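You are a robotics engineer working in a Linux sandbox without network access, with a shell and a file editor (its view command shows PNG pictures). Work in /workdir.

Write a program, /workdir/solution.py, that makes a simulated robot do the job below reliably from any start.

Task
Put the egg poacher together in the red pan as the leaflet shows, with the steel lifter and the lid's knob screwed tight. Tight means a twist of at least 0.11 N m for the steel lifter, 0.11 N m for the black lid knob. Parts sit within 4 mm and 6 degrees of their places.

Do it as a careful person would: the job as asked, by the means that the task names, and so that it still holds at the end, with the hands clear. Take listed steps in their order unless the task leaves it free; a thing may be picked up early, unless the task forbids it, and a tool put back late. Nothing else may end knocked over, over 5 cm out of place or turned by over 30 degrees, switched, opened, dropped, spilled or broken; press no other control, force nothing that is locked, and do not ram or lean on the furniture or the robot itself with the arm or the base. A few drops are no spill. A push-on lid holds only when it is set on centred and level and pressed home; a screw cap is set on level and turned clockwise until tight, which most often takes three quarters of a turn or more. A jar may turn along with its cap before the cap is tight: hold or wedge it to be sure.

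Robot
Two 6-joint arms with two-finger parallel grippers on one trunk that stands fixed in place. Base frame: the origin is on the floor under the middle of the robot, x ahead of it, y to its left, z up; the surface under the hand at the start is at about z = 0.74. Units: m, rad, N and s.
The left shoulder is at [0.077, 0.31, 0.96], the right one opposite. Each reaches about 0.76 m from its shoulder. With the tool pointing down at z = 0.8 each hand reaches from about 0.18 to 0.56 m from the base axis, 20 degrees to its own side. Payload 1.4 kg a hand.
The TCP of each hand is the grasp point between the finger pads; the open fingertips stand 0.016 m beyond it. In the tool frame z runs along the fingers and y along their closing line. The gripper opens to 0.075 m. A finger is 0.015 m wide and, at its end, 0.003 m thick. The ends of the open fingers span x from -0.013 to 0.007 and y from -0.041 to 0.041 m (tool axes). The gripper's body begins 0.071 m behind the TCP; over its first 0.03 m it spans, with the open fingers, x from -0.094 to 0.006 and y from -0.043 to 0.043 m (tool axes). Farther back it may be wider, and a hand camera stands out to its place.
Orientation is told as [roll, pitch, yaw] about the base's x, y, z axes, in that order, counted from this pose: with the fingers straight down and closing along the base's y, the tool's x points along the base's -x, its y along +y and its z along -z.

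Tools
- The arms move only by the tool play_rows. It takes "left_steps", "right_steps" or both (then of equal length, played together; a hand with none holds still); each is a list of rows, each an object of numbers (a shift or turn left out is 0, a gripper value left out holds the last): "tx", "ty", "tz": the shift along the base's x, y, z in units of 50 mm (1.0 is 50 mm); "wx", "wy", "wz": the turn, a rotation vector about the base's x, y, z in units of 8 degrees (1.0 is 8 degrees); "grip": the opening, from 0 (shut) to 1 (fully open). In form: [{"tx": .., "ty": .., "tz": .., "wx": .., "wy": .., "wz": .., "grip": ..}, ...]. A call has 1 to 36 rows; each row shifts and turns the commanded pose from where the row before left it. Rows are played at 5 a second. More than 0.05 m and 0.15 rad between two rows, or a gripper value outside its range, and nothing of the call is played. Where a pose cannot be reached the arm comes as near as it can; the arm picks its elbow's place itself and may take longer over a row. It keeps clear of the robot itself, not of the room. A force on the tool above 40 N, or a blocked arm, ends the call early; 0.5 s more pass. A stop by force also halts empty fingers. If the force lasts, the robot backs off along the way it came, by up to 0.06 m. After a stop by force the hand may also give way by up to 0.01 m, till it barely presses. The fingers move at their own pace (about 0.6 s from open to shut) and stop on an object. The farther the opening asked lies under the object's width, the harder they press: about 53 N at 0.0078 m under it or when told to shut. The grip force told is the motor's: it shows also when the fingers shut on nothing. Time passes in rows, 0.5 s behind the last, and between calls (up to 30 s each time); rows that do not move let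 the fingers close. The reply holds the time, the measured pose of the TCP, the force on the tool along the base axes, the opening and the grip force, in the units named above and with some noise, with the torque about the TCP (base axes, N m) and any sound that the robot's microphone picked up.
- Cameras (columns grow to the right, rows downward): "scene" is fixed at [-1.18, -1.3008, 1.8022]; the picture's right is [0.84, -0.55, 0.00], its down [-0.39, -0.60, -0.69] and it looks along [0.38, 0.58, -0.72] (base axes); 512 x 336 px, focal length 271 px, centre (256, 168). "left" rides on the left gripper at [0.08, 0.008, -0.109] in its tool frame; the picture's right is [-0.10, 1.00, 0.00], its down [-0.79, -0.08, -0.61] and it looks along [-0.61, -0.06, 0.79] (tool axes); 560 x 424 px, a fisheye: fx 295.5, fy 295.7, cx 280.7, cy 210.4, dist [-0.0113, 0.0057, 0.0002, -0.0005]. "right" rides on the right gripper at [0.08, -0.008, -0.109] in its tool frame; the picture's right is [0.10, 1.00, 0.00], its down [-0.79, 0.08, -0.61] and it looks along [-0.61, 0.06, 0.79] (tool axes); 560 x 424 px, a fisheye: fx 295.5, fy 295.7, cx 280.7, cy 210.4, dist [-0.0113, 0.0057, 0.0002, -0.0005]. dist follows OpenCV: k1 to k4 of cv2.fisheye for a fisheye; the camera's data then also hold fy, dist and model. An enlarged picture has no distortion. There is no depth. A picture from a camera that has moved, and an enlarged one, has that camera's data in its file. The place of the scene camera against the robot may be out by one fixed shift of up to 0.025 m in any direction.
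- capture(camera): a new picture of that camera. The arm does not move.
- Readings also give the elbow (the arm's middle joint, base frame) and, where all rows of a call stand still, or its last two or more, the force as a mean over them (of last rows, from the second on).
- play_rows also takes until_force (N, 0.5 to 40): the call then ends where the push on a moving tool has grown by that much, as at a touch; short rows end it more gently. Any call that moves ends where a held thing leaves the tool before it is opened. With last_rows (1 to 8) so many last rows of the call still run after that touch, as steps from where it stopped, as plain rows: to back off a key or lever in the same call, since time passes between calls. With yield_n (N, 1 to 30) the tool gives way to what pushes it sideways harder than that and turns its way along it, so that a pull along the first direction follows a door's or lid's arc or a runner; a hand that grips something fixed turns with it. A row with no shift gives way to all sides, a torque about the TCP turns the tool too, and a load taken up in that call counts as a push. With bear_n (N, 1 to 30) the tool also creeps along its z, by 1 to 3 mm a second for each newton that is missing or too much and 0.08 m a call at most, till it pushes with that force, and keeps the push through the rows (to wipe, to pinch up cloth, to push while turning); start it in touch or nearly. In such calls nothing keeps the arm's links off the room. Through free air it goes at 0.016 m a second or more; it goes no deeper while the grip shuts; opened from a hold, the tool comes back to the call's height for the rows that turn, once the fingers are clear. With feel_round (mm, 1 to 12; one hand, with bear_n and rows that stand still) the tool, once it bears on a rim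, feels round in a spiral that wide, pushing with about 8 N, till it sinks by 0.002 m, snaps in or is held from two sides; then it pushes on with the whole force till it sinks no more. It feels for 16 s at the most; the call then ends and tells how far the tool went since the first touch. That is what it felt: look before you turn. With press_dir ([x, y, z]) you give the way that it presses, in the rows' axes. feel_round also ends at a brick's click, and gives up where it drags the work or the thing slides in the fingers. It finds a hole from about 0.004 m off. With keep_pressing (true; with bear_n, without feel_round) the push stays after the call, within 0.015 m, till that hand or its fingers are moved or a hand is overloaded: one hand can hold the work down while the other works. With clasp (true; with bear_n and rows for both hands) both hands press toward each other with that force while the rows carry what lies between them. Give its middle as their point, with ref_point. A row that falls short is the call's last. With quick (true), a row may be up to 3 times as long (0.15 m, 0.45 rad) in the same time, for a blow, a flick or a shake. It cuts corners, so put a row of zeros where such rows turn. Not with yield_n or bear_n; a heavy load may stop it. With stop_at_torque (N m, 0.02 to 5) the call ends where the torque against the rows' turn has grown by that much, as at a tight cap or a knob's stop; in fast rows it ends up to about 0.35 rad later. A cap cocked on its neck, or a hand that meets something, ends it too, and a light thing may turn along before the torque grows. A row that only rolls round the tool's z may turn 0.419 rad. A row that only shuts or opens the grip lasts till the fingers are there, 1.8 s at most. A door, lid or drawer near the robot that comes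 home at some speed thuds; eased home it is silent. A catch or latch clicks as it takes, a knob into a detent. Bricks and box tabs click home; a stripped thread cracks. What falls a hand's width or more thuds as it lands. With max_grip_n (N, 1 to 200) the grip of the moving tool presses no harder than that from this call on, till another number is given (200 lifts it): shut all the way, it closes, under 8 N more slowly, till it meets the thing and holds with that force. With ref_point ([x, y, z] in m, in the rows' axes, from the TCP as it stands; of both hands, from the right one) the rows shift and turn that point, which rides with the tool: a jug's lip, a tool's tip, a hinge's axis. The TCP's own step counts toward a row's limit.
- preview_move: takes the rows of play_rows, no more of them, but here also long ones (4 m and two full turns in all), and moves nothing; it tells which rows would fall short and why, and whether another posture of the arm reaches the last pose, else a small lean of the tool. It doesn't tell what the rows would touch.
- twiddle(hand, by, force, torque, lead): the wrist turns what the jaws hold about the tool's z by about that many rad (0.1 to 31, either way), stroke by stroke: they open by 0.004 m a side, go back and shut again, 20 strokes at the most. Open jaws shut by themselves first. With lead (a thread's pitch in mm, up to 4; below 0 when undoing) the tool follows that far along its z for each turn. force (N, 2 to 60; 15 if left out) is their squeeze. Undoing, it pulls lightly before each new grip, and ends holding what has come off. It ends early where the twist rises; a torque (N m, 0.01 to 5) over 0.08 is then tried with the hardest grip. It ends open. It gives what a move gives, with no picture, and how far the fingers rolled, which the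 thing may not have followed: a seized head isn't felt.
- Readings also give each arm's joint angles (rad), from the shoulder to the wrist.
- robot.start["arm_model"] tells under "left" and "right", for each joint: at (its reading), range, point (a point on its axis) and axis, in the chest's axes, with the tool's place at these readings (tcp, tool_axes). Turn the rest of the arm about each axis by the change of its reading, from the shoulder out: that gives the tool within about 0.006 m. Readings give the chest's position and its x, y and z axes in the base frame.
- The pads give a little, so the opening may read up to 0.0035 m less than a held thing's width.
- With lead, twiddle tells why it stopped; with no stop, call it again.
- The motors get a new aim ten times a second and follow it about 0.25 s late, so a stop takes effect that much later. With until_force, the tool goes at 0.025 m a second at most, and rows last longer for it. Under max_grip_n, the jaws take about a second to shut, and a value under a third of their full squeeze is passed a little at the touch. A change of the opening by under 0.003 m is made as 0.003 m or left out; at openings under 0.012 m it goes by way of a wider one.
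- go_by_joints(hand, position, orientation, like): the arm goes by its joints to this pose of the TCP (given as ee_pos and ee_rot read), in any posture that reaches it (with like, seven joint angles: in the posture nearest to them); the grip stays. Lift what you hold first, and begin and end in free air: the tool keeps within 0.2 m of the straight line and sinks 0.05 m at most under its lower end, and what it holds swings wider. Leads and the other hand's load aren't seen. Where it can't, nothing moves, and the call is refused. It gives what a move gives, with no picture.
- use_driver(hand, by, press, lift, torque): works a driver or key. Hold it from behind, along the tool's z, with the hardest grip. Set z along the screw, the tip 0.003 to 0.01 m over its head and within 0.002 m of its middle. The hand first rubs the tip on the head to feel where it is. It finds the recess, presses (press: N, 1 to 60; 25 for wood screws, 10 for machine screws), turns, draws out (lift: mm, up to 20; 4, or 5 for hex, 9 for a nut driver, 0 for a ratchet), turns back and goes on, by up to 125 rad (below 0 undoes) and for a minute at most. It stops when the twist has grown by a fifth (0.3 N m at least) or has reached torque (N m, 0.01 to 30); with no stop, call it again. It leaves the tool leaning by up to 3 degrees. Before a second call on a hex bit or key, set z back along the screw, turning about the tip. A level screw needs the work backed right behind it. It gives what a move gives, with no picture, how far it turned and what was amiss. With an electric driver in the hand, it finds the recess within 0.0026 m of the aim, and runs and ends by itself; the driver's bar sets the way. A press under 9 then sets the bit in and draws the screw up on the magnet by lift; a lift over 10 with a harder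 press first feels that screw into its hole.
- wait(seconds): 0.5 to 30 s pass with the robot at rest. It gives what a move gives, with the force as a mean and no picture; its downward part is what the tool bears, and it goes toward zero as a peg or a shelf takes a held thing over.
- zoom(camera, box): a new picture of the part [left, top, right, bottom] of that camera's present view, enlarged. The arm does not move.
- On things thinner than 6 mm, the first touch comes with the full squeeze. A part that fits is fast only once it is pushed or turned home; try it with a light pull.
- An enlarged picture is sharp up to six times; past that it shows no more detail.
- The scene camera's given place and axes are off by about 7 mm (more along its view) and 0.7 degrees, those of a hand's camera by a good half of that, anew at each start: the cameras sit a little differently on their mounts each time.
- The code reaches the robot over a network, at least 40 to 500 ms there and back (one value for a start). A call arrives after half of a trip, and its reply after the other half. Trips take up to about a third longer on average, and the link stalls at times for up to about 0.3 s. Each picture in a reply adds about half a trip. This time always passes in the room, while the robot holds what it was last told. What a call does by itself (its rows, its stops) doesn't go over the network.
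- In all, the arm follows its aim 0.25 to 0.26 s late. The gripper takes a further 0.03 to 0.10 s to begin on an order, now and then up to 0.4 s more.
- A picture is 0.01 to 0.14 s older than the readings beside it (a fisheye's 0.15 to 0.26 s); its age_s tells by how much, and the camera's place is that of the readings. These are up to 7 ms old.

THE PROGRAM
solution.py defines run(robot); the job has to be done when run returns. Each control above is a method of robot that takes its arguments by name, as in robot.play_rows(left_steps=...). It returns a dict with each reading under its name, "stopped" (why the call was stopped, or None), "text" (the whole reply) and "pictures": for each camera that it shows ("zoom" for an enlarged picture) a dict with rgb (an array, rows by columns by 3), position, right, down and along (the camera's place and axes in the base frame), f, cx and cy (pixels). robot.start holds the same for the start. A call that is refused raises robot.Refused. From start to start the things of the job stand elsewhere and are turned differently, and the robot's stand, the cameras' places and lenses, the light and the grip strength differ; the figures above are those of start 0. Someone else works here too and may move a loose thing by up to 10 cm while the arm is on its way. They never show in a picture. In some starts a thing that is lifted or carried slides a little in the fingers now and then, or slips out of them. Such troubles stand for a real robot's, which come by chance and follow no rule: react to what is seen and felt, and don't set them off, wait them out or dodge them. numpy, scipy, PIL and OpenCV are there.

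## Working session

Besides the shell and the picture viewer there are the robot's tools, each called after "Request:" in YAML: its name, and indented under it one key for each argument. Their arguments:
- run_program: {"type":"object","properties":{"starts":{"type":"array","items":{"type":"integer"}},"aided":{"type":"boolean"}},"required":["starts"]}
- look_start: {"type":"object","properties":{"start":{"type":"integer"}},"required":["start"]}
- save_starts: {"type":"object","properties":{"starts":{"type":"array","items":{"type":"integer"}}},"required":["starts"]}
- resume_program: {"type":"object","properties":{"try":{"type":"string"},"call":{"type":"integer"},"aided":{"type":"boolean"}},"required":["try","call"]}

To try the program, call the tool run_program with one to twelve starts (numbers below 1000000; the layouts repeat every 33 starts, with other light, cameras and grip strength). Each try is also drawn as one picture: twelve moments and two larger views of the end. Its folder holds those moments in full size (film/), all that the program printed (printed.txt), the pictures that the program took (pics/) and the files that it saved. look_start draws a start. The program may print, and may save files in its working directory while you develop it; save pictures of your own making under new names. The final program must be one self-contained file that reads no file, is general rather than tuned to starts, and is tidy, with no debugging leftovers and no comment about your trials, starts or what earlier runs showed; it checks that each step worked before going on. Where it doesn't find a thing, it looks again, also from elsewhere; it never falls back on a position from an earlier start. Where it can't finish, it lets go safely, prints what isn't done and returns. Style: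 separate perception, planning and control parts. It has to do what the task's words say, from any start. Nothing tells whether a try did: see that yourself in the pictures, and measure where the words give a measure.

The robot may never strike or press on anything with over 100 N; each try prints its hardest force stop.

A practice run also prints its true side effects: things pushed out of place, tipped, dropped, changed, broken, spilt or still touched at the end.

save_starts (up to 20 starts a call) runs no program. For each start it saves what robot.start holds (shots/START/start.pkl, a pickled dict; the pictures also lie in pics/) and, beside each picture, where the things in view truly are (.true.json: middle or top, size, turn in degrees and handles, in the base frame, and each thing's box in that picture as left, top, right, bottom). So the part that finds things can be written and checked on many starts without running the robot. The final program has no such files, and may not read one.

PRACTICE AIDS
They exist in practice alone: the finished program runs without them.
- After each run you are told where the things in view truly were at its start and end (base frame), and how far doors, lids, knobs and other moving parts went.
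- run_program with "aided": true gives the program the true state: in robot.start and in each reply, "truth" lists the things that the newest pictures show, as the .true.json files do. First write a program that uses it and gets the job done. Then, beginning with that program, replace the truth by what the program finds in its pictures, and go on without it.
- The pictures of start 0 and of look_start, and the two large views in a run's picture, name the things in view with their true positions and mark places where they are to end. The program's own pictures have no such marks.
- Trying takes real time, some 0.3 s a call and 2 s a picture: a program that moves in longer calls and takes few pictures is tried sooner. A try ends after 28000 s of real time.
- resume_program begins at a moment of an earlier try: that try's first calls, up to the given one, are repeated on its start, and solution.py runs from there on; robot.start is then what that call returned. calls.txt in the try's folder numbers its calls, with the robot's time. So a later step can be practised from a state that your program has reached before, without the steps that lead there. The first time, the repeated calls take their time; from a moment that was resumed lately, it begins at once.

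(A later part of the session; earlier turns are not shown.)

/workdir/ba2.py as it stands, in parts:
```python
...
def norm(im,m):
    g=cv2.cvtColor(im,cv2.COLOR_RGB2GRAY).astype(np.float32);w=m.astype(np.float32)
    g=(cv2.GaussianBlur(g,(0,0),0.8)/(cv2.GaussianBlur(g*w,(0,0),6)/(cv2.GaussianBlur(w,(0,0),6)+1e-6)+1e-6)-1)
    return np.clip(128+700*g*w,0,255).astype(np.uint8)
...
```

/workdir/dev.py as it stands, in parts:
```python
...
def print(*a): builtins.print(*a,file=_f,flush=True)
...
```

Request:
run_program:
  starts: [156,157,158,159,160,161,162,163]

```text
start 156: the program ran to its end; ended at 1574 s after 1025 calls; force stops 0; side effects: none; picture: runs/045_start156/film.png
truly, at the start (base frame, m): red poacher pan middle [0.53, 0.048, 0.774], turned -92.0 degrees; cup plate middle [0.52, 0.384, 0.767], turned -87.0 degrees; poaching cup middle [0.348, 0.328, 0.773], turned 43.0 degrees; poaching cup middle [0.318, 0.161, 0.763], turned -13.0 degrees; poaching cup middle [0.475, -0.128, 0.773], turned -169.0 degrees; poaching cup middle [0.297, -0.272, 0.769], turned 59.0 degrees; glass lid middle [0.59, -0.293, 0.773], turned -90.0 degrees; steel lifter middle [0.545, 0.218, 0.762], turned 118.0 degrees; black lid knob middle [0.449, -0.335, 0.767], turned 1.0 degrees; cream draining board middle [0.461, -0.254, 0.745], turned -86.0 degrees; grey draining board middle [0.474, 0.334, 0.749], turned -87.0 degrees
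truly, at the end (base frame, m): red poacher pan middle [0.533, 0.045, 0.774], turned -92.0 degrees; cup plate middle [0.531, 0.045, 0.788], turned -92.0 degrees; poaching cup middle [0.565, 0.008, 0.778], turned -46.0 degrees; poaching cup middle [0.568, 0.078, 0.778], turned 43.0 degrees; poaching cup middle [0.495, 0.01, 0.778], turned -139.0 degrees; poaching cup middle [0.496, 0.081, 0.778], turned 133.0 degrees; glass lid middle [0.531, 0.046, 0.824], turned -50.0 degrees; steel lifter middle [0.531, 0.045, 0.799], turned -147.0 degrees; black lid knob middle [0.531, 0.046, 0.848], turned 33.0 degrees; grey draining board middle [0.474, 0.334, 0.749], turned -87.0 degrees; cream draining board middle [0.461, -0.254, 0.745], turned -86.0 degrees
The egg poacher is put together.

start 157: the program ran to its end; ended at 1956 s after 1055 calls; force stops 0; side effects: none; picture: runs/045_start157/film.png
truly, at the start (base frame, m): red poacher pan middle [0.484, 0.04, 0.774], turned -90.0 degrees; cup plate middle [0.474, 0.394, 0.767], turned -93.0 degrees; poaching cup middle [0.288, -0.035, 0.763], turned -162.0 degrees; poaching cup middle [0.303, 0.313, 0.773], turned -73.0 degrees; poaching cup middle [0.42, -0.136, 0.773], turned 136.0 degrees; poaching cup middle [0.295, -0.291, 0.773], turned -157.0 degrees; glass lid middle [0.485, -0.301, 0.773], turned -90.0 degrees; steel lifter middle [0.296, 0.049, 0.752], turned -32.0 degrees; black lid knob middle [0.511, -0.164, 0.767], turned 52.0 degrees; cream draining board middle [0.439, -0.255, 0.745], turned -90.0 degrees; grey draining board middle [0.423, 0.348, 0.749], turned -93.0 degrees
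truly, at the end (base frame, m): red poacher pan middle [0.484, 0.042, 0.774], turned -90.0 degrees; cup plate middle [0.483, 0.042, 0.788], turned -90.0 degrees; poaching cup middle [0.447, 0.006, 0.778], turned -137.0 degrees; poaching cup middle [0.448, 0.079, 0.778], turned 136.0 degrees; poaching cup middle [0.519, 0.076, 0.778], turned 45.0 degrees; poaching cup middle [0.518, 0.007, 0.778], turned -45.0 degrees; glass lid middle [0.483, 0.043, 0.824], turned -47.0 degrees; steel lifter middle [0.483, 0.042, 0.799], turned 19.0 degrees; black lid knob middle [0.483, 0.043, 0.848], turned 75.0 degrees; grey draining board middle [0.423, 0.348, 0.749], turned -93.0 degrees; cream draining board middle [0.439, -0.255, 0.745], turned -90.0 degrees; napkin middle [0.627, -0.52, 0.763], its own corners [[0.633, -0.535, 0.741], [0.69, -0.601, 0.745], [0.702, -0.529, 0.771], [0.507, -0.433, 0.743]], 23% lying open
Mishap: stopped in row 8 (left hand): the held thing left the tool; the commanded pose is now the measured one.
Mishap: stopped in row 7 (right hand): the held thing left the tool; the commanded pose is now the measured one.
The egg poacher is put together.

start 158: the program ran to its end; ended at 1963 s after 1198 calls; force stops 0; side effects: none; picture: runs/045_start158/film.png
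truly, at the start (base frame, m): red poacher pan middle [0.484, 0.19, 0.774], turned -90.0 degrees; cup plate middle [0.487, 0.533, 0.767], turned -90.0 degrees; poaching cup middle [0.269, 0.372, 0.768], turned 78.0 degrees; poaching cup middle [0.366, 0.321, 0.769], turned -99.0 degrees; poaching cup middle [0.396, 0.033, 0.773], turned 89.0 degrees; poaching cup middle [0.316, -0.159, 0.773], turned -117.0 degrees; glass lid middle [0.485, -0.151, 0.773], turned -90.0 degrees; steel lifter middle [0.25, 0.462, 0.752], turned 167.0 degrees; black lid knob middle [0.469, 0.006, 0.767], turned -3.0 degrees; grey draining board middle [0.439, 0.485, 0.749], turned -90.0 degrees; napkin middle [0.626, -0.37, 0.763], its own corners [[0.633, -0.385, 0.741], [0.689, -0.451, 0.745], [0.702, -0.379, 0.771], [0.507, -0.283, 0.743]], 23% lying open; cream draining board middle [0.439, -0.105, 0.745], turned -90.0 degrees; leaflet middle [0.718, 0.161, 0.873], turned -89.0 degrees
truly, at the end (base frame, m): red poacher pan middle [0.497, 0.176, 0.774], turned -93.0 degrees; cup plate middle [0.499, 0.174, 0.788], turned -90.0 degrees; poaching cup middle [0.535, 0.209, 0.778], turned 44.0 degrees; poaching cup middle [0.464, 0.21, 0.778], turned 135.0 degrees; poaching cup middle [0.463, 0.139, 0.778], turned -136.0 degrees; poaching cup middle [0.534, 0.139, 0.778], turned -45.0 degrees; glass lid middle [0.498, 0.176, 0.824], turned -37.0 degrees; steel lifter middle [0.499, 0.174, 0.799], turned 160.0 degrees; black lid knob middle [0.498, 0.176, 0.848], turned 38.0 degrees; grey draining board middle [0.439, 0.485, 0.749], turned -90.0 degrees; napkin middle [0.626, -0.37, 0.763], its own corners [[0.633, -0.385, 0.741], [0.689, -0.451, 0.745], [0.702, -0.379, 0.771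], [0.507, -0.283, 0.743]], 23% lying open; cream draining board middle [0.439, -0.105, 0.745], turned -90.0 degrees
Mishap: stopped in row 15 (left hand): the held thing left the tool; the commanded pose is now the measured one.
Mishap: stopped in row 7 (left hand): the held thing left the tool; the commanded pose is now the measured one.
Mishap: stopped in row 6 (left hand): the held thing left the tool; the commanded pose is now the measured one.
The egg poacher is put together.

start 159: the program ran to its end; ended at 1390 s after 918 calls; force stops 0; side effects: none; picture: runs/045_start159/film.png
truly, at the start (base frame, m): red poacher pan middle [0.534, 0.14, 0.774], turned -90.0 degrees; cup plate middle [0.521, 0.479, 0.767], turned -95.0 degrees; poaching cup middle [0.393, 0.297, 0.773], turned -6.0 degrees; poaching cup middle [0.289, 0.495, 0.763], turned -100.0 degrees; poaching cup middle [0.35, -0.012, 0.773], turned 100.0 degrees; poaching cup middle [0.357, -0.225, 0.773], turned 175.0 degrees; glass lid middle [0.535, -0.201, 0.773], turned -90.0 degrees; steel lifter middle [0.638, 0.26, 0.752], turned -180.0 degrees; black lid knob middle [0.535, -0.028, 0.767], turned -68.0 degrees; cream draining board middle [0.489, -0.155, 0.745], turned -90.0 degrees; grey draining board middle [0.469, 0.435, 0.749], turned -95.0 degrees
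truly, at the end (base frame, m): red poacher pan middle [0.534, 0.14, 0.774], turned -90.0 degrees; cup plate middle [0.533, 0.14, 0.788], turned -89.0 degrees; poaching cup middle [0.57, 0.104, 0.778], turned -45.0 degrees; poaching cup middle [0.497, 0.174, 0.778], turned 137.0 degrees; poaching cup middle [0.499, 0.104, 0.778], turned -135.0 degrees; poaching cup middle [0.568, 0.176, 0.778], turned 47.0 degrees; glass lid middle [0.533, 0.14, 0.824], turned -68.0 degrees; steel lifter middle [0.533, 0.14, 0.799], turned -121.0 degrees; black lid knob middle [0.533, 0.14, 0.848], turned -87.0 degrees; grey draining board middle [0.469, 0.435, 0.749], turned -95.0 degrees; cream draining board middle [0.489, -0.155, 0.745], turned -90.0 degrees
Mishap: the cup isn't where it was expected.
The egg poacher is put together.

start 160: the program ran to its end; ended at 1537 s after 1024 calls; force stops 0; side effects: none; picture: runs/045_start160/film.png
truly, at the start (base frame, m): red poacher pan middle [0.484, 0.04, 0.774], turned -90.0 degrees; cup plate middle [0.488, 0.378, 0.767], turned -89.0 degrees; poaching cup middle [0.283, -0.08, 0.763], turned 53.0 degrees; poaching cup middle [0.289, 0.159, 0.767], turned 104.0 degrees; poaching cup middle [0.381, -0.09, 0.769], turned -93.0 degrees; poaching cup middle [0.308, -0.25, 0.773], turned -94.0 degrees; glass lid middle [0.495, -0.248, 0.773], turned 88.0 degrees; steel lifter middle [0.361, 0.317, 0.762], turned -42.0 degrees; cream draining board middle [0.439, -0.255, 0.745], turned -90.0 degrees; grey draining board middle [0.441, 0.329, 0.749], turned -89.0 degrees
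truly, at the end (base frame, m): red poacher pan middle [0.479, 0.063, 0.774], turned -91.0 degrees; cup plate middle [0.48, 0.064, 0.788], turned -91.0 degrees; poaching cup middle [0.445, 0.1, 0.778], turned 135.0 degrees; poaching cup middle [0.516, 0.098, 0.778], turned 44.0 degrees; poaching cup middle [0.443, 0.029, 0.778], turned -138.0 degrees; poaching cup middle [0.515, 0.028, 0.778], turned -49.0 degrees; glass lid middle [0.477, 0.063, 0.824], turned 115.0 degrees; steel lifter middle [0.48, 0.064, 0.799], turned 154.0 degrees; black lid knob middle [0.477, 0.063, 0.848], turned -51.0 degrees; grey draining board middle [0.441, 0.329, 0.749], turned -89.0 degrees; cream draining board middle [0.439, -0.255, 0.745], turned -90.0 degrees; napkin middle [0.626, -0.52, 0.763], its own corners [[0.633, -0.535, 0.741], [0.689, -0.601, 0.745], [0.702, -0.529, 0.771], [0.507, -0.433, 0.743]], 23% lying open
The egg poacher is put together.

start 161: the program ran to its end; ended at 1498 s after 916 calls; force stops 0; side effects: none; picture: runs/045_start161/film.png
truly, at the start (base frame, m): red poacher pan middle [0.531, 0.086, 0.774], turned -90.0 degrees; cup plate middle [0.537, 0.433, 0.767], turned -90.0 degrees; poaching cup middle [0.382, 0.259, 0.773], turned 137.0 degrees; poaching cup middle [0.589, 0.243, 0.773], turned 61.0 degrees; poaching cup middle [0.338, 0.075, 0.763], turned 15.0 degrees; poaching cup middle [0.363, -0.083, 0.773], turned 165.0 degrees; glass lid middle [0.537, -0.249, 0.773], turned -90.0 degrees; steel lifter middle [0.306, 0.42, 0.752], turned 31.0 degrees; black lid knob middle [0.366, -0.201, 0.767], turned -5.0 degrees; grey draining board middle [0.489, 0.385, 0.749], turned -90.0 degrees; cream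 draining board middle [0.491, -0.204, 0.745], turned -90.0 degrees
truly, at the end (base frame, m): red poacher pan middle [0.534, 0.08, 0.774], turned -90.0 degrees; cup plate middle [0.533, 0.081, 0.788], turned -90.0 degrees; poaching cup middle [0.497, 0.116, 0.778], turned 135.0 degrees; poaching cup middle [0.569, 0.046, 0.778], turned -44.0 degrees; poaching cup middle [0.568, 0.116, 0.778], turned 47.0 degrees; poaching cup middle [0.498, 0.046, 0.778], turned -136.0 degrees; glass lid middle [0.533, 0.08, 0.824], turned -53.0 degrees; steel lifter middle [0.533, 0.081, 0.799], turned 58.0 degrees; black lid knob middle [0.533, 0.08, 0.848], turned 30.0 degrees; grey draining board middle [0.489, 0.385, 0.749], turned -90.0 degrees; cream draining board middle [0.491, -0.204, 0.745], turned -90.0 degrees
Mishap: the cup isn't where it was seen.
The egg poacher is put together.

start 162: the program ran to its end; ended at 1744 s after 1125 calls; force stops 0; side effects: none; picture: runs/045_start162/film.png
truly, at the start (base frame, m): red poacher pan middle [0.534, 0.19, 0.774], turned -90.0 degrees; cup plate middle [0.539, 0.536, 0.767], turned -90.0 degrees; poaching cup middle [0.324, 0.229, 0.763], turned -30.0 degrees; poaching cup middle [0.518, 0.355, 0.773], turned -117.0 degrees; poaching cup middle [0.487, -0.002, 0.773], turned 90.0 degrees; poaching cup middle [0.357, 0.074, 0.763], turned -6.0 degrees; glass lid middle [0.535, -0.151, 0.773], turned -90.0 degrees; steel lifter middle [0.627, 0.394, 0.762], turned -125.0 degrees; black lid knob middle [0.593, 0.105, 0.757], turned 142.0 degrees; cream draining board middle [0.489, -0.105, 0.745], turned -90.0 degrees; grey draining board middle [0.491, 0.489, 0.749], turned -90.0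 degrees
truly, at the end (base frame, m): red poacher pan middle [0.528, 0.213, 0.774], turned -89.0 degrees; cup plate middle [0.527, 0.213, 0.788], turned -89.0 degrees; poaching cup middle [0.562, 0.249, 0.778], turned 46.0 degrees; poaching cup middle [0.491, 0.247, 0.778], turned 135.0 degrees; poaching cup middle [0.492, 0.177, 0.778], turned -135.0 degrees; poaching cup middle [0.564, 0.179, 0.778], turned -45.0 degrees; glass lid middle [0.527, 0.212, 0.824], turned -61.0 degrees; steel lifter middle [0.527, 0.213, 0.799], turned 124.0 degrees; black lid knob middle [0.527, 0.212, 0.848], turned -33.0 degrees; grey draining board middle [0.491, 0.489, 0.749], turned -90.0 degrees
Mishap: the fingers missed the cup.
The egg poacher is put together.

start 163: the program ran to its end; ended at 2035 s after 1334 calls; force stops 0; side effects: none; picture: runs/045_start163/film.png
truly, at the start (base frame, m): red poacher pan middle [0.534, 0.04, 0.774], turned -90.0 degrees; cup plate middle [0.515, 0.397, 0.767], turned -95.0 degrees; poaching cup middle [0.476, 0.25, 0.773], turned 158.0 degrees; poaching cup middle [0.336, 0.284, 0.773], turned 48.0 degrees; poaching cup middle [0.342, 0.019, 0.763], turned 80.0 degrees; poaching cup middle [0.318, -0.277, 0.768], turned -42.0 degrees; glass lid middle [0.535, -0.301, 0.773], turned -90.0 degrees; steel lifter middle [0.713, 0.351, 0.752], turned 37.0 degrees; black lid knob middle [0.371, -0.082, 0.757], turned 91.0 degrees; grey draining board middle [0.463, 0.353, 0.749], turned -95.0 degrees; cream draining board middle [0.489, -0.255, 0.745], turned -90.0 degrees
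truly, at the end (base frame, m): red poacher pan middle [0.512, -0.015, 0.774], turned -63.0 degrees; cup plate middle [0.512, -0.014, 0.788], turned -63.0 degrees; poaching cup middle [0.465, 0.001, 0.778], turned 162.0 degrees; poaching cup middle [0.56, -0.03, 0.778], turned -17.0 degrees; poaching cup middle [0.496, -0.062, 0.778], turned -109.0 degrees; poaching cup middle [0.528, 0.034, 0.778], turned 71.0 degrees; glass lid middle [0.512, -0.015, 0.824], turned -72.0 degrees; steel lifter middle [0.512, -0.014, 0.799], turned 24.0 degrees; black lid knob middle [0.512, -0.015, 0.848], turned 109.0 degrees; grey draining board middle [0.463, 0.353, 0.749], turned -95.0 degrees; cream draining board middle [0.489, -0.255, 0.745], turned -90.0 degrees
Mishap: the cup isn't where it was seen.
Mishap: the pan isn't where it was expected.
The egg poacher is put together.
```

```bash
cd /workdir && cat > endchk.py <<'E'
import re,sys,numpy as np
def parse(line):
    return [(m[1].strip(),np.array(eval(m[2])),float(m[3])) for m in re.finditer(r'([a-z ]+) middle (\[[^\]]*\]), turned (-?[\d.]+)',line)]
w=lambda a,p:(a+p/2)%p-p/2
for line in sys.stdin:
    if not line.strip(): continue
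    tag,line=line.split(':',1); T=parse(line); g=lambda n:[t for t in T if n in t[0]]
    pan,pl=g('pan')[0],g('plate')[0]; out=[tag,'plate %.1fmm %.0fdeg'%(1e3*np.linalg.norm((pl[1]-pan[1])[:2]),w(pl[2]-pan[2],90))]
    for ref,nm in((pan,'pan'),(pl,'plate')):
        e=[]
        for c in g('poaching cup'):
            d=w(c[2]-ref[2]-45,90); a=np.radians(c[2]-d)
            e.append((1e3*np.linalg.norm((c[1]-ref[1])[:2]-.0501*np.array([np.cos(a),np.sin(a)])),abs(d)))
        out.append('cups/%s %.1fmm %.0fdeg'%(nm,*np.max(e,0)))
    out+=['%s %.1f'%(n,1e3*np.linalg.norm((g(n)[0][1]-pan[1])[:2])) for n in('glass lid','lifter','knob')]
    print(' | '.join(out))
E
cat > ends045.txt <<'E'
156: red poacher pan middle [0.533, 0.045, 0.774], turned -92.0 degrees; cup plate middle [0.531, 0.045, 0.788], turned -92.0 degrees; poaching cup middle [0.565, 0.008, 0.778], turned -46.0 degrees; poaching cup middle [0.568, 0.078, 0.778], turned 43.0 degrees; poaching cup middle [0.495, 0.01, 0.778], turned -139.0 degrees; poaching cup middle [0.496, 0.081, 0.778], turned 133.0 degrees; glass lid middle [0.531, 0.046, 0.824], turned -50.0 degrees; steel lifter middle [0.531, 0.045, 0.799], turned -147.0 degrees; black lid knob middle [0.531, 0.046, 0.848], turned 33.0 degrees
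157: red poacher pan middle [0.484, 0.042, 0.774], turned -90.0 degrees; cup plate middle [0.483, 0.042, 0.788], turned -90.0 degrees; poaching cup middle [0.447, 0.006, 0.778], turned -137.0 degrees; poaching cup middle [0.448, 0.079, 0.778], turned 136.0 degrees; poaching cup middle [0.519, 0.076, 0.778], turned 45.0 degrees; poaching cup middle [0.518, 0.007, 0.778], turned -45.0 degrees; glass lid middle [0.483, 0.043, 0.824], turned -47.0 degrees; steel lifter middle [0.483, 0.042, 0.799], turned 19.0 degrees; black lid knob middle [0.483, 0.043, 0.848], turned 75.0 degrees
158: red poacher pan middle [0.497, 0.176, 0.774], turned -93.0 degrees; cup plate middle [0.499, 0.174, 0.788], turned -90.0 degrees; poaching cup middle [0.535, 0.209, 0.778], turned 44.0 degrees; poaching cup middle [0.464, 0.21, 0.778], turned 135.0 degrees; poaching cup middle [0.463, 0.139, 0.778], turned -136.0 degrees; poaching cup middle [0.534, 0.139, 0.778], turned -45.0 degrees; glass lid middle [0.498, 0.176, 0.824], turned -37.0 degrees; steel lifter middle [0.499, 0.174, 0.799], turned 160.0 degrees; black lid knob middle [0.498, 0.176, 0.848], turned 38.0 degrees
159: red poacher pan middle [0.534, 0.14, 0.774], turned -90.0 degrees; cup plate middle [0.533, 0.14, 0.788], turned -89.0 degrees; poaching cup middle [0.57, 0.104, 0.778], turned -45.0 degrees; poaching cup middle [0.497, 0.174, 0.778], turned 137.0 degrees; poaching cup middle [0.499, 0.104, 0.778], turned -135.0 degrees; poaching cup middle [0.568, 0.176, 0.778], turned 47.0 degrees; glass lid middle [0.533, 0.14, 0.824], turned -68.0 degrees; steel lifter middle [0.533, 0.14, 0.799], turned -121.0 degrees; black lid knob middle [0.533, 0.14, 0.848], turned -87.0 degrees
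160: red poacher pan middle [0.479, 0.063, 0.774], turned -91.0 degrees; cup plate middle [0.48, 0.064, 0.788], turned -91.0 degrees; poaching cup middle [0.445, 0.1, 0.778], turned 135.0 degrees; poaching cup middle [0.516, 0.098, 0.778], turned 44.0 degrees; poaching cup middle [0.443, 0.029, 0.778], turned -138.0 degrees; poaching cup middle [0.515, 0.028, 0.778], turned -49.0 degrees; glass lid middle [0.477, 0.063, 0.824], turned 115.0 degrees; steel lifter middle [0.48, 0.064, 0.799], turned 154.0 degrees; black lid knob middle [0.477, 0.063, 0.848], turned -51.0 degrees
161: red poacher pan middle [0.534, 0.08, 0.774], turned -90.0 degrees; cup plate middle [0.533, 0.081, 0.788], turned -90.0 degrees; poaching cup middle [0.497, 0.116, 0.778], turned 135.0 degrees; poaching cup middle [0.569, 0.046, 0.778], turned -44.0 degrees; poaching cup middle [0.568, 0.116, 0.778], turned 47.0 degrees; poaching cup middle [0.498, 0.046, 0.778], turned -136.0 degrees; glass lid middle [0.533, 0.08, 0.824], turned -53.0 degrees; steel lifter middle [0.533, 0.081, 0.799], turned 58.0 degrees; black lid knob middle [0.533, 0.08, 0.848], turned 30.0 degrees
162: red poacher pan middle [0.528, 0.213, 0.774], turned -89.0 degrees; cup plate middle [0.527, 0.213, 0.788], turned -89.0 degrees; poaching cup middle [0.562, 0.249, 0.778], turned 46.0 degrees; poaching cup middle [0.491, 0.247, 0.778], turned 135.0 degrees; poaching cup middle [0.492, 0.177, 0.778], turned -135.0 degrees; poaching cup middle [0.564, 0.179, 0.778], turned -45.0 degrees; glass lid middle [0.527, 0.212, 0.824], turned -61.0 degrees; steel lifter middle [0.527, 0.213, 0.799], turned 124.0 degrees; black lid knob middle [0.527, 0.212, 0.848], turned -33.0 degrees
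163: red poacher pan middle [0.512, -0.015, 0.774], turned -63.0 degrees; cup plate middle [0.512, -0.014, 0.788], turned -63.0 degrees; poaching cup middle [0.465, 0.001, 0.778], turned 162.0 degrees; poaching cup middle [0.56, -0.03, 0.778], turned -17.0 degrees; poaching cup middle [0.496, -0.062, 0.778], turned -109.0 degrees; poaching cup middle [0.528, 0.034, 0.778], turned 71.0 degrees; glass lid middle [0.512, -0.015, 0.824], turned -72.0 degrees; steel lifter middle [0.512, -0.014, 0.799], turned 24.0 degrees; black lid knob middle [0.512, -0.015, 0.848], turned 109.0 degrees
E
python3 endchk.py < ends045.txt; ls runs/045_start158/film; ls runs/045_start158/pics | tail -40
```

```text
156 | plate 2.0mm 0deg | cups/pan 2.9mm 2deg | cups/plate 1.2mm 2deg | glass lid 2.2 | lifter 2.0 | knob 2.2
157 | plate 1.0mm 0deg | cups/pan 1.7mm 2deg | cups/plate 1.6mm 2deg | glass lid 1.4 | lifter 1.0 | knob 1.4
158 | plate 2.8mm 3deg | cups/pan 4.7mm 3deg | cups/plate 0.7mm 1deg | glass lid 1.0 | lifter 2.8 | knob 1.0
159 | plate 1.0mm 1deg | cups/pan 2.1mm 2deg | cups/plate 1.5mm 1deg | glass lid 1.0 | lifter 1.0 | knob 1.0
160 | plate 1.4mm 0deg | cups/pan 1.6mm 3deg | cups/plate 1.0mm 3deg | glass lid 2.0 | lifter 1.4 | knob 2.0
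161 | plate 1.4mm 0deg | cups/pan 1.7mm 2deg | cups/plate 0.7mm 2deg | glass lid 1.0 | lifter 1.4 | knob 1.0
162 | plate 1.0mm 0deg | cups/pan 1.3mm 1deg | cups/plate 1.3mm 1deg | glass lid 1.4 | lifter 1.0 | knob 1.4
163 | plate 1.0mm 0deg | cups/pan 1.4mm 1deg | cups/plate 0.8mm 1deg | glass lid 0.0 | lifter 1.0 | knob 0.0
00_0s.png
01_51s.png
02_132s.png
03_184s.png
04_286s.png
05_447s.png
06_679s.png
07_890s.png
08_1136s.png
09_1327s.png
10_1636s.png
11_1963s.png
944_right.json
944_right.png
946_right.json
946_right.png
948_right.json
948_right.png
950_right.json
950_right.png
952_right.json
952_right.png
954_right.json
954_right.png
957_left.json
957_left.png
959_left.json
959_left.png
961_left.json
961_left.png
964_left.json
964_left.png
966_left.json
966_left.png
968_left.json
968_left.png
970_left.json
970_left.png
972_left.json
972_left.png
974_left.json
974_left.png
976_left.json
976_left.png
979_left.json
979_left.png
980_zoom.json
980_zoom.png
982_zoom.json
982_zoom.png
994_zoom.json
994_zoom.png
```

View /workdir/runs/045_start158/film.png

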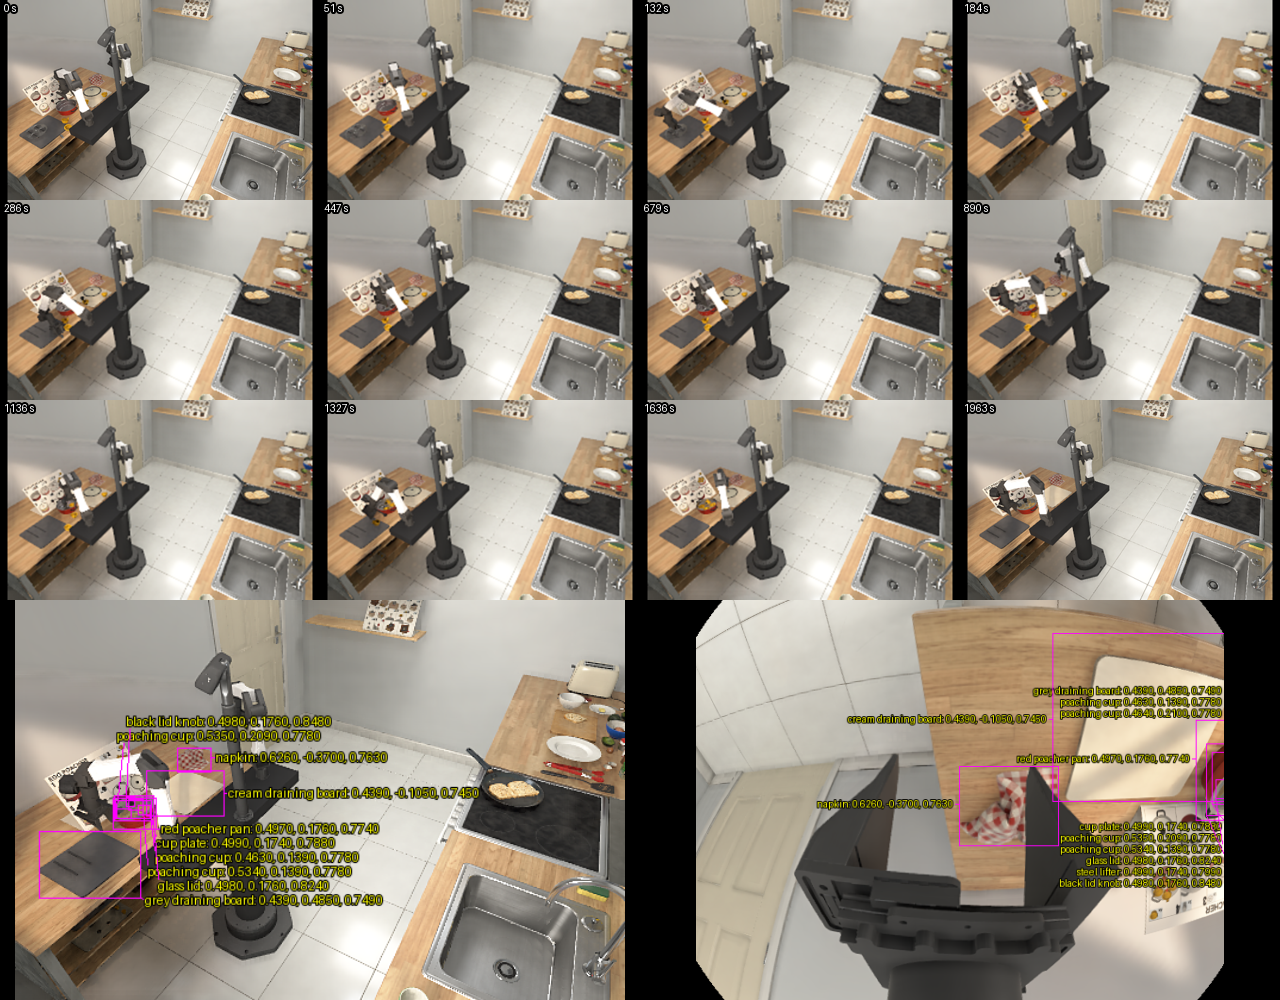

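View /workdir/runs/045_start163/film.png

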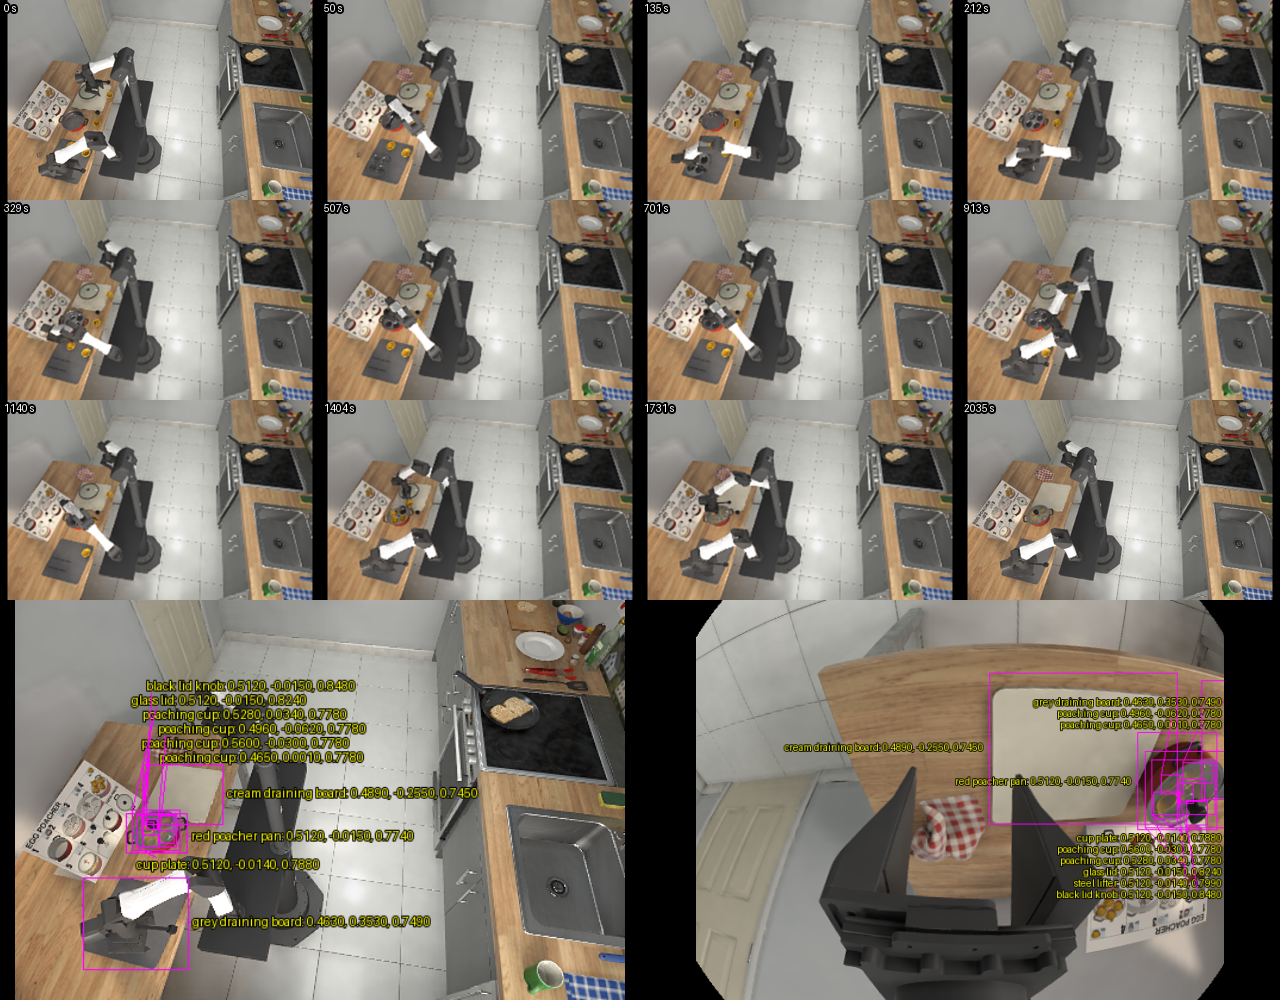

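```bash
cd /workdir && cat runs/045_start158/pics/980_zoom.json | head -40; ls runs/045_start158/pics | sed 's/\..*//' | sort -un | tr '\n' ' ' | tail -c 1500; echo; cat runs/045_start158/printed.txt; tail -3 runs/045_start158/calls.txt
```

```text
{"position": [0.3855, -0.0464, 0.9337], "right": [0.7245, 0.6845, 0.0802], "down": [0.0834, -0.2026, 0.9757], "along": [0.6841, -0.7002, -0.2039], "f": 339.0, "cx": 309.4, "cy": 366.3, "age_s": 0.206}right 597_right 600_right 602_right 604_right 607_left 609_left 611_left 613_left 615_left 617_left 619_left 621_left 623_left 625_left 629_zoom 631_zoom 633_zoom 662_zoom 665_right 667_right 669_right 671_right 673_right 675_right 677_right 679_right 681_right 683_right 686_left 688_left 690_left 692_left 695_left 697_left 699_left 701_left 703_left 705_left 708_zoom 711_left 712_zoom 714_zoom 720_zoom 722_left 723_zoom 724_zoom 734_zoom 735_zoom 755_zoom 756_zoom 759_left 760_zoom 762_zoom 776_zoom 778_left 779_zoom 780_zoom 790_zoom 791_zoom 818_zoom 819_zoom 821_left 822_zoom 824_zoom 832_zoom 834_left 835_zoom 851_left 852_zoom 854_zoom 881_zoom 883_left 884_zoom 885_zoom 887_zoom 888_zoom 904_zoom 905_zoom 907_zoom 908_zoom 909_zoom 910_zoom 911_zoom 913_left 914_zoom 917_zoom 936_right 938_right 940_right 942_right 944_right 946_right 948_right 950_right 952_right 954_right 957_left 959_left 961_left 964_left 966_left 968_left 970_left 972_left 974_left 976_left 979_left 980_zoom 982_zoom 994_zoom 1002_right 1004_right 1006_right 1008_right 1010_right 1012_right 1014_right 1016_right 1018_right 1020_right 1023_left 1025_left 1027_left 1029_left 1031_left 1033_left 1035_left 1037_left 1039_left 1041_left 1044_left 1045_zoom 1048_zoom 1066_zoom 1068_left 1069_zoom 1070_zoom 1080_zoom 1081_zoom 1097_zoom 1099_left 1100_zoom 1102_zoom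 1123_zoom 1125_left 1126_zoom 1127_zoom 1134_zoom 1135_zoom 1161_zoom 1162_zoom 1164_zoom 1165_zoom 1205_zoom 1232_zoom 1258_zoom 1259_zoom 
Mishap: stopped in row 15 (left hand): the held thing left the tool; the commanded pose is now the measured one.
Mishap: stopped in row 7 (left hand): the held thing left the tool; the commanded pose is now the measured one.
Mishap: stopped in row 6 (left hand): the held thing left the tool; the commanded pose is now the measured one.
The egg poacher is put together.
1196 1956.9 s play_rows
1197 1959.6 s play_rows
1198 1963.1 s play_rows
```

```bash
cd /workdir && ls runs/045_start163/pics | sed 's/\..*//' | sort -un | tr '\n' ' ' ; cat runs/045_start163/printed.txt; cat t54.py | head -40
```

```text
000_left 004_right 006_right 009_right 011_right 014_right 016_right 019_right 021_right 024_right 026_right 030_left 032_left 035_left 038_left 040_left 043_left 045_left 048_left 050_left 053_left 057_zoom 059_left 060_zoom 063_zoom 084_zoom 086_left 087_zoom 088_zoom 094_zoom 095_zoom 119_zoom 122_left 123_zoom 125_zoom 143_zoom 145_left 146_zoom 183_left 184_zoom 186_zoom 204_zoom 207_left 208_zoom 243_left 244_zoom 246_zoom 259_zoom 261_left 262_zoom 263_zoom 273_zoom 274_zoom 306_zoom 307_zoom 309_zoom 310_zoom 359_zoom 387_zoom 407_zoom 434_zoom 460_zoom 490_zoom 516_zoom 517_zoom 520_zoom 523_zoom 524_zoom 541_zoom 544_right 545_zoom 548_zoom 570_zoom 572_right 573_zoom 574_zoom 584_zoom 585_zoom 620_right 621_zoom 623_right 624_zoom 650_right 651_zoom 658_right 660_right 662_right 664_right 666_right 668_right 670_right 672_right 674_right 676_right 679_left 681_left 683_left 685_left 687_left 690_left 692_left 694_left 696_left 698_left 701_zoom 705_left 706_zoom 708_zoom 733_zoom 735_left 736_zoom 737_zoom 747_zoom 748_zoom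 781_zoom 782_zoom 784_left 785_zoom 787_zoom 806_zoom 808_left 809_zoom 810_zoom 820_zoom 821_zoom 851_zoom 852_zoom 855_left 856_zoom 858_zoom 880_zoom 882_left 883_zoom 884_zoom 894_zoom 895_zoom 923_zoom 924_zoom 927_right 928_zoom 930_zoom 949_zoom 951_right 952_zoom 972_right 973_zoom 979_right 981_right 983_right 985_right 987_right 989_right 991_right 993_right 995_right 997_right 1000_left 1002_left 1004_left 1007_left 1009_left 1011_left 1013_left 1015_left 1017_left 1019_left 1022_right 1023_zoom 1025_zoom 1042_zoom 1044_right 1045_zoom 1046_zoom 1056_zoom 1057_zoom 1085_zoom 1086_zoom 1089_zoom 1092_zoom 1093_zoom 1127_zoom 1128_zoom 1129_zoom 1130_zoom 1131_zoom 1134_right 1135_zoom 1137_zoom 1162_zoom 1164_right 1165_zoom 1166_zoom 1169_zoom 1170_zoom 1204_zoom 1206_right 1207_zoom 1209_zoom 1226_zoom 1228_right 1229_zoom 1230_zoom 1240_zoom 1241_zoom 1274_zoom 1275_zoom 1278_zoom 1279_zoom 1319_zoom 1344_zoom 1375_zoom 1395_zoom 1396_zoom Mishap: the cup isn't where it was seen.
Mishap: the pan isn't where it was expected.
The egg poacher is put together.
from t43 import *
def replay(d,idx):
    L=pickle.load(open('runs/'+d+'/log.pkl','rb'))
    cal=[e for e in L if e['tag']=='cal'][-1]; models={s:ArmModel(s,*cal['models'][s]) for s in SIDES}
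    for i in idx:
        e=L[i]; S=[x for x in L[:i] if x['tag'] in('state','mapped') and 'state' in x][-1]['state']; W=world_of(S)
        for t,p in zip(W.things,e['world']): t.pose=p
        v=View(dec(e['pic']),models[e['side']],e['opening']);v.place(models[e['side']],e['pose'])
        yield W,W.things[e['thing']],v,e
if __name__=='__main__':
  for W,th,v,e in replay(sys.argv[1],map(int,sys.argv[2:])):
    t=time.time(); s=W.refind(th,v); print(round(s,2),th.centre.round(3),yaw_of(th.pose)/DEG,tilt(th.pose)/DEG,'%.1fs'%(time.time()-t))
```

```bash
cd /workdir && cat > pm.py <<'E'
import sys,cv2,numpy as np
cols=int(sys.argv[1]); ims=[]
for a in sys.argv[2:]:
    run,names=a.split(':')
    for n in names.split(','):
        im=cv2.imread(f'runs/{run}/pics/{n}.png'); s=400/max(im.shape[:2]); im=cv2.resize(im,None,fx=s,fy=s,interpolation=cv2.INTER_AREA)
        c=np.zeros((400,400,3),np.uint8); c[:im.shape[0],:im.shape[1]]=im; cv2.putText(c,n,(4,16),0,.55,(0,255,255),2); ims.append(c)
while len(ims)%cols: ims.append(0*ims[0])
cv2.imwrite('v/a.png',np.vstack([np.hstack(ims[i:i+cols]) for i in range(0,len(ims),cols)]))
E
python3 pm.py 4 045_start163:894_zoom,923_zoom,924_zoom,927_right,928_zoom,930_zoom,949_zoom,951_right,952_zoom,972_right,973_zoom,983_right
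```

```text
(no output)
```

View /workdir/v/a.png

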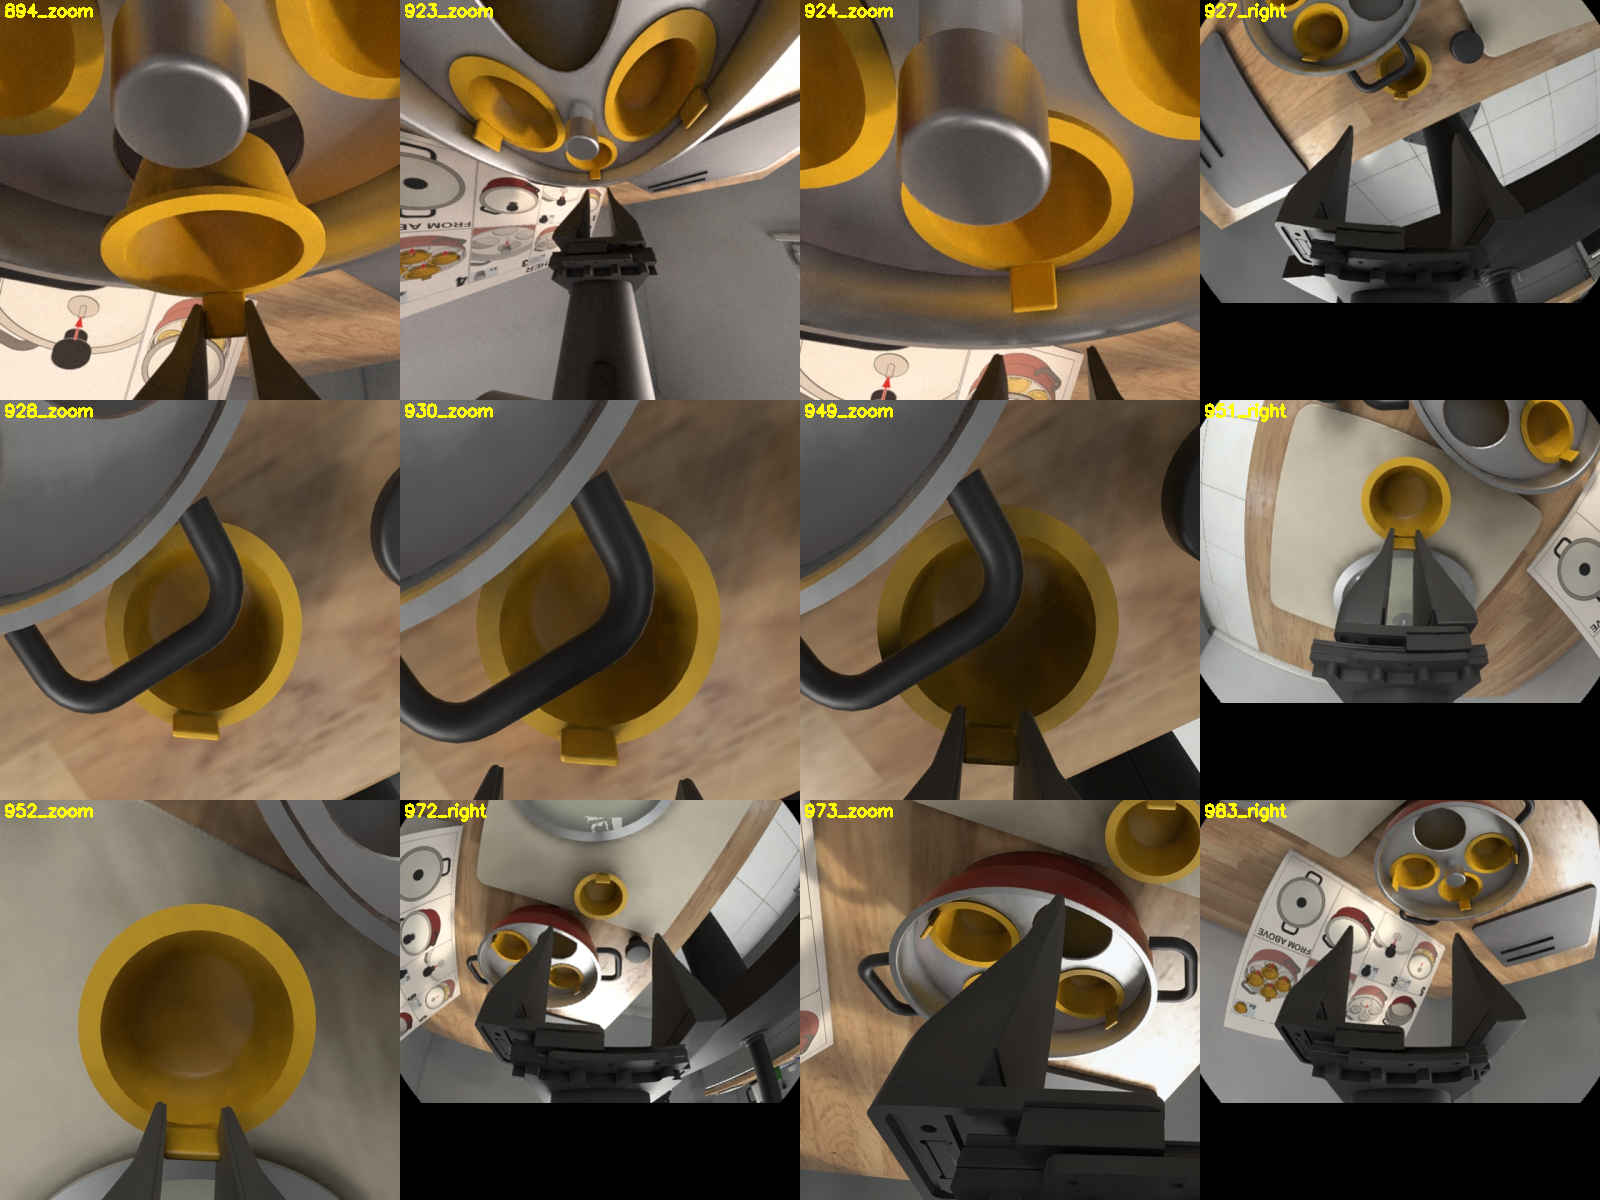

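Request:
save_starts:
  starts: [163,158]

```text
shots/163: start.pkl, pics/000_scene.true.json, pics/000_right.true.json, pics/000_left.true.json
shots/158: start.pkl, pics/000_scene.true.json, pics/000_right.true.json, pics/000_left.true.json
```

```bash
cd /workdir && head -30 t43.py; cat runs/045_start163/pics/927_right.json; echo; cat runs/045_start163/pics/928_zoom.json; echo; sed -n 880,935p runs/045_start163/calls.txt | tr '\n' ';'
```

```text
from lib import *
def groups(d):
    L=pickle.load(open(d+'/log.pkl','rb')); G={}
    for i,e in enumerate(L):
        if e['tag'] in('survey','resurvey'): G.setdefault(e['group'],[]).append(e)
    out=[]
    for g,es in G.items():
        n=g+len(es); models={s:ArmModel(s,*L[n]['models'][s]) for s in SIDES}; V=[]
        for e in es:
            v=View(dec(e['pic']),models[e['side']],e['opening']);v.place(models[e['side']],e['pose']);V.append(v)
        for s in SIDES:
            if any(v.side==s for v in V): balance([v for v in V if v.side==s])
        yield V,L[n+1],L
def world_of(S):
    W=World()
    for t,p,f in zip(W.things,S['poses'],S['former']): t.pose=p; t.former=f
    W.assembly={W.things[k]:p for k,p in S['asm'].items()}
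    W.table,W.cloth,W.rack=(np.unpackbits(m)[:W.table.size].reshape(W.table.shape)>0 for m in S['maps']); return W
if __name__=='__main__':
  ims=[]
  for k,(V,M,L) in enumerate(groups('runs/032_start16')):
    if k not in (2,3): continue
    W=world_of(M['state'] if k else [e for e in L if e['tag']=='state'][0]['state']); W.lifter.pose=None
    rgb=np.dstack([pooled(V,0.757,lambda im,_:im[...,c]) for c in (2,1,0)])
    r=blur(pooled(V,0.759,busyness,W.known()),4); free=W.free_for(LIFTER)
    a=np.uint8(np.clip(rgb*1.4,0,255)); b=cv2.applyColorMap(np.uint8(np.clip(r/(r*free).max()*255,0,255)),cv2.COLORMAP_VIRIDIS); b[~free]//=3
    for m,col in ((W.table,(0,255,0)),(W.cloth,(0,0,255))): a[m&~erode(m,3)]=col
    for n,(i,j) in enumerate(peaks(r*free,10,0.04)): cv2.putText(b,str(n),(int(j),int(i)),0,.5,(0,0,255))
    ims+=[a,b]
  sheet(ims,2)
{"position": [0.4185, -0.0177, 1.01], "right": [-0.4677, -0.8838, 0.0099], "down": [-0.7465, 0.401, 0.5311], "along": [-0.4733, 0.241, -0.8472], "f": 295.5, "cx": 280.7, "cy": 210.4, "fy": 295.7, "dist": [-0.0113, 0.0057, 0.0002, -0.0005], "model": "fisheye", "age_s": 0.2}
{"position": [0.4185, -0.0177, 1.01], "right": [-0.4677, -0.8838, 0.0099], "down": [-0.7465, 0.401, 0.531], "along": [-0.4733, 0.241, -0.8472], "f": 964.2, "cx": 270.5, "cy": 708.8, "age_s": 0.181}
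880 1373.0 s play_rows;881 1374.9 s play_rows;882 1375.9 s play_rows;883 1376.9 s play_rows;884 1378.0 s play_rows;885 1379.0 s play_rows;886 1380.0 s play_rows;887 1381.7 s play_rows;888 1382.7 s play_rows;889 1384.5 s play_rows;890 1387.0 s play_rows;891 1387.1 s zoom;892 1395.3 s play_rows;893 1395.4 s capture;894 1395.6 s zoom;895 1397.6 s play_rows;896 1398.6 s play_rows;897 1400.2 s play_rows;898 1401.2 s play_rows;899 1402.2 s play_rows;900 1403.3 s play_rows;901 1404.3 s play_rows;902 1405.4 s play_rows;903 1406.4 s play_rows;904 1407.4 s play_rows;905 1408.5 s play_rows;906 1409.9 s play_rows;907 1411.4 s play_rows;908 1412.4 s play_rows;909 1413.4 s play_rows;910 1414.5 s play_rows;911 1416.9 s play_rows;912 1423.5 s play_rows;913 1423.6 s capture;914 1424.0 s zoom;915 1425.5 s play_rows;916 1426.3 s play_rows;917 1428.9 s play_rows;918 1433.7 s play_rows;919 1435.8 s play_rows;920 1435.9 s capture;921 1438.7 s play_rows;922 1438.8 s capture;923 1442.2 s play_rows;924 1442.4 s capture;925 1445.5 s play_rows;926 1445.6 s capture;927 1449.0 s play_rows;928 1449.1 s capture;929 1452.7 s play_rows;930 1452.8 s capture;931 1455.2 s play_rows;932 1455.3 s capture;933 1458.2 s play_rows;934 1458.4 s capture;935 1462.1 s play_rows;
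```

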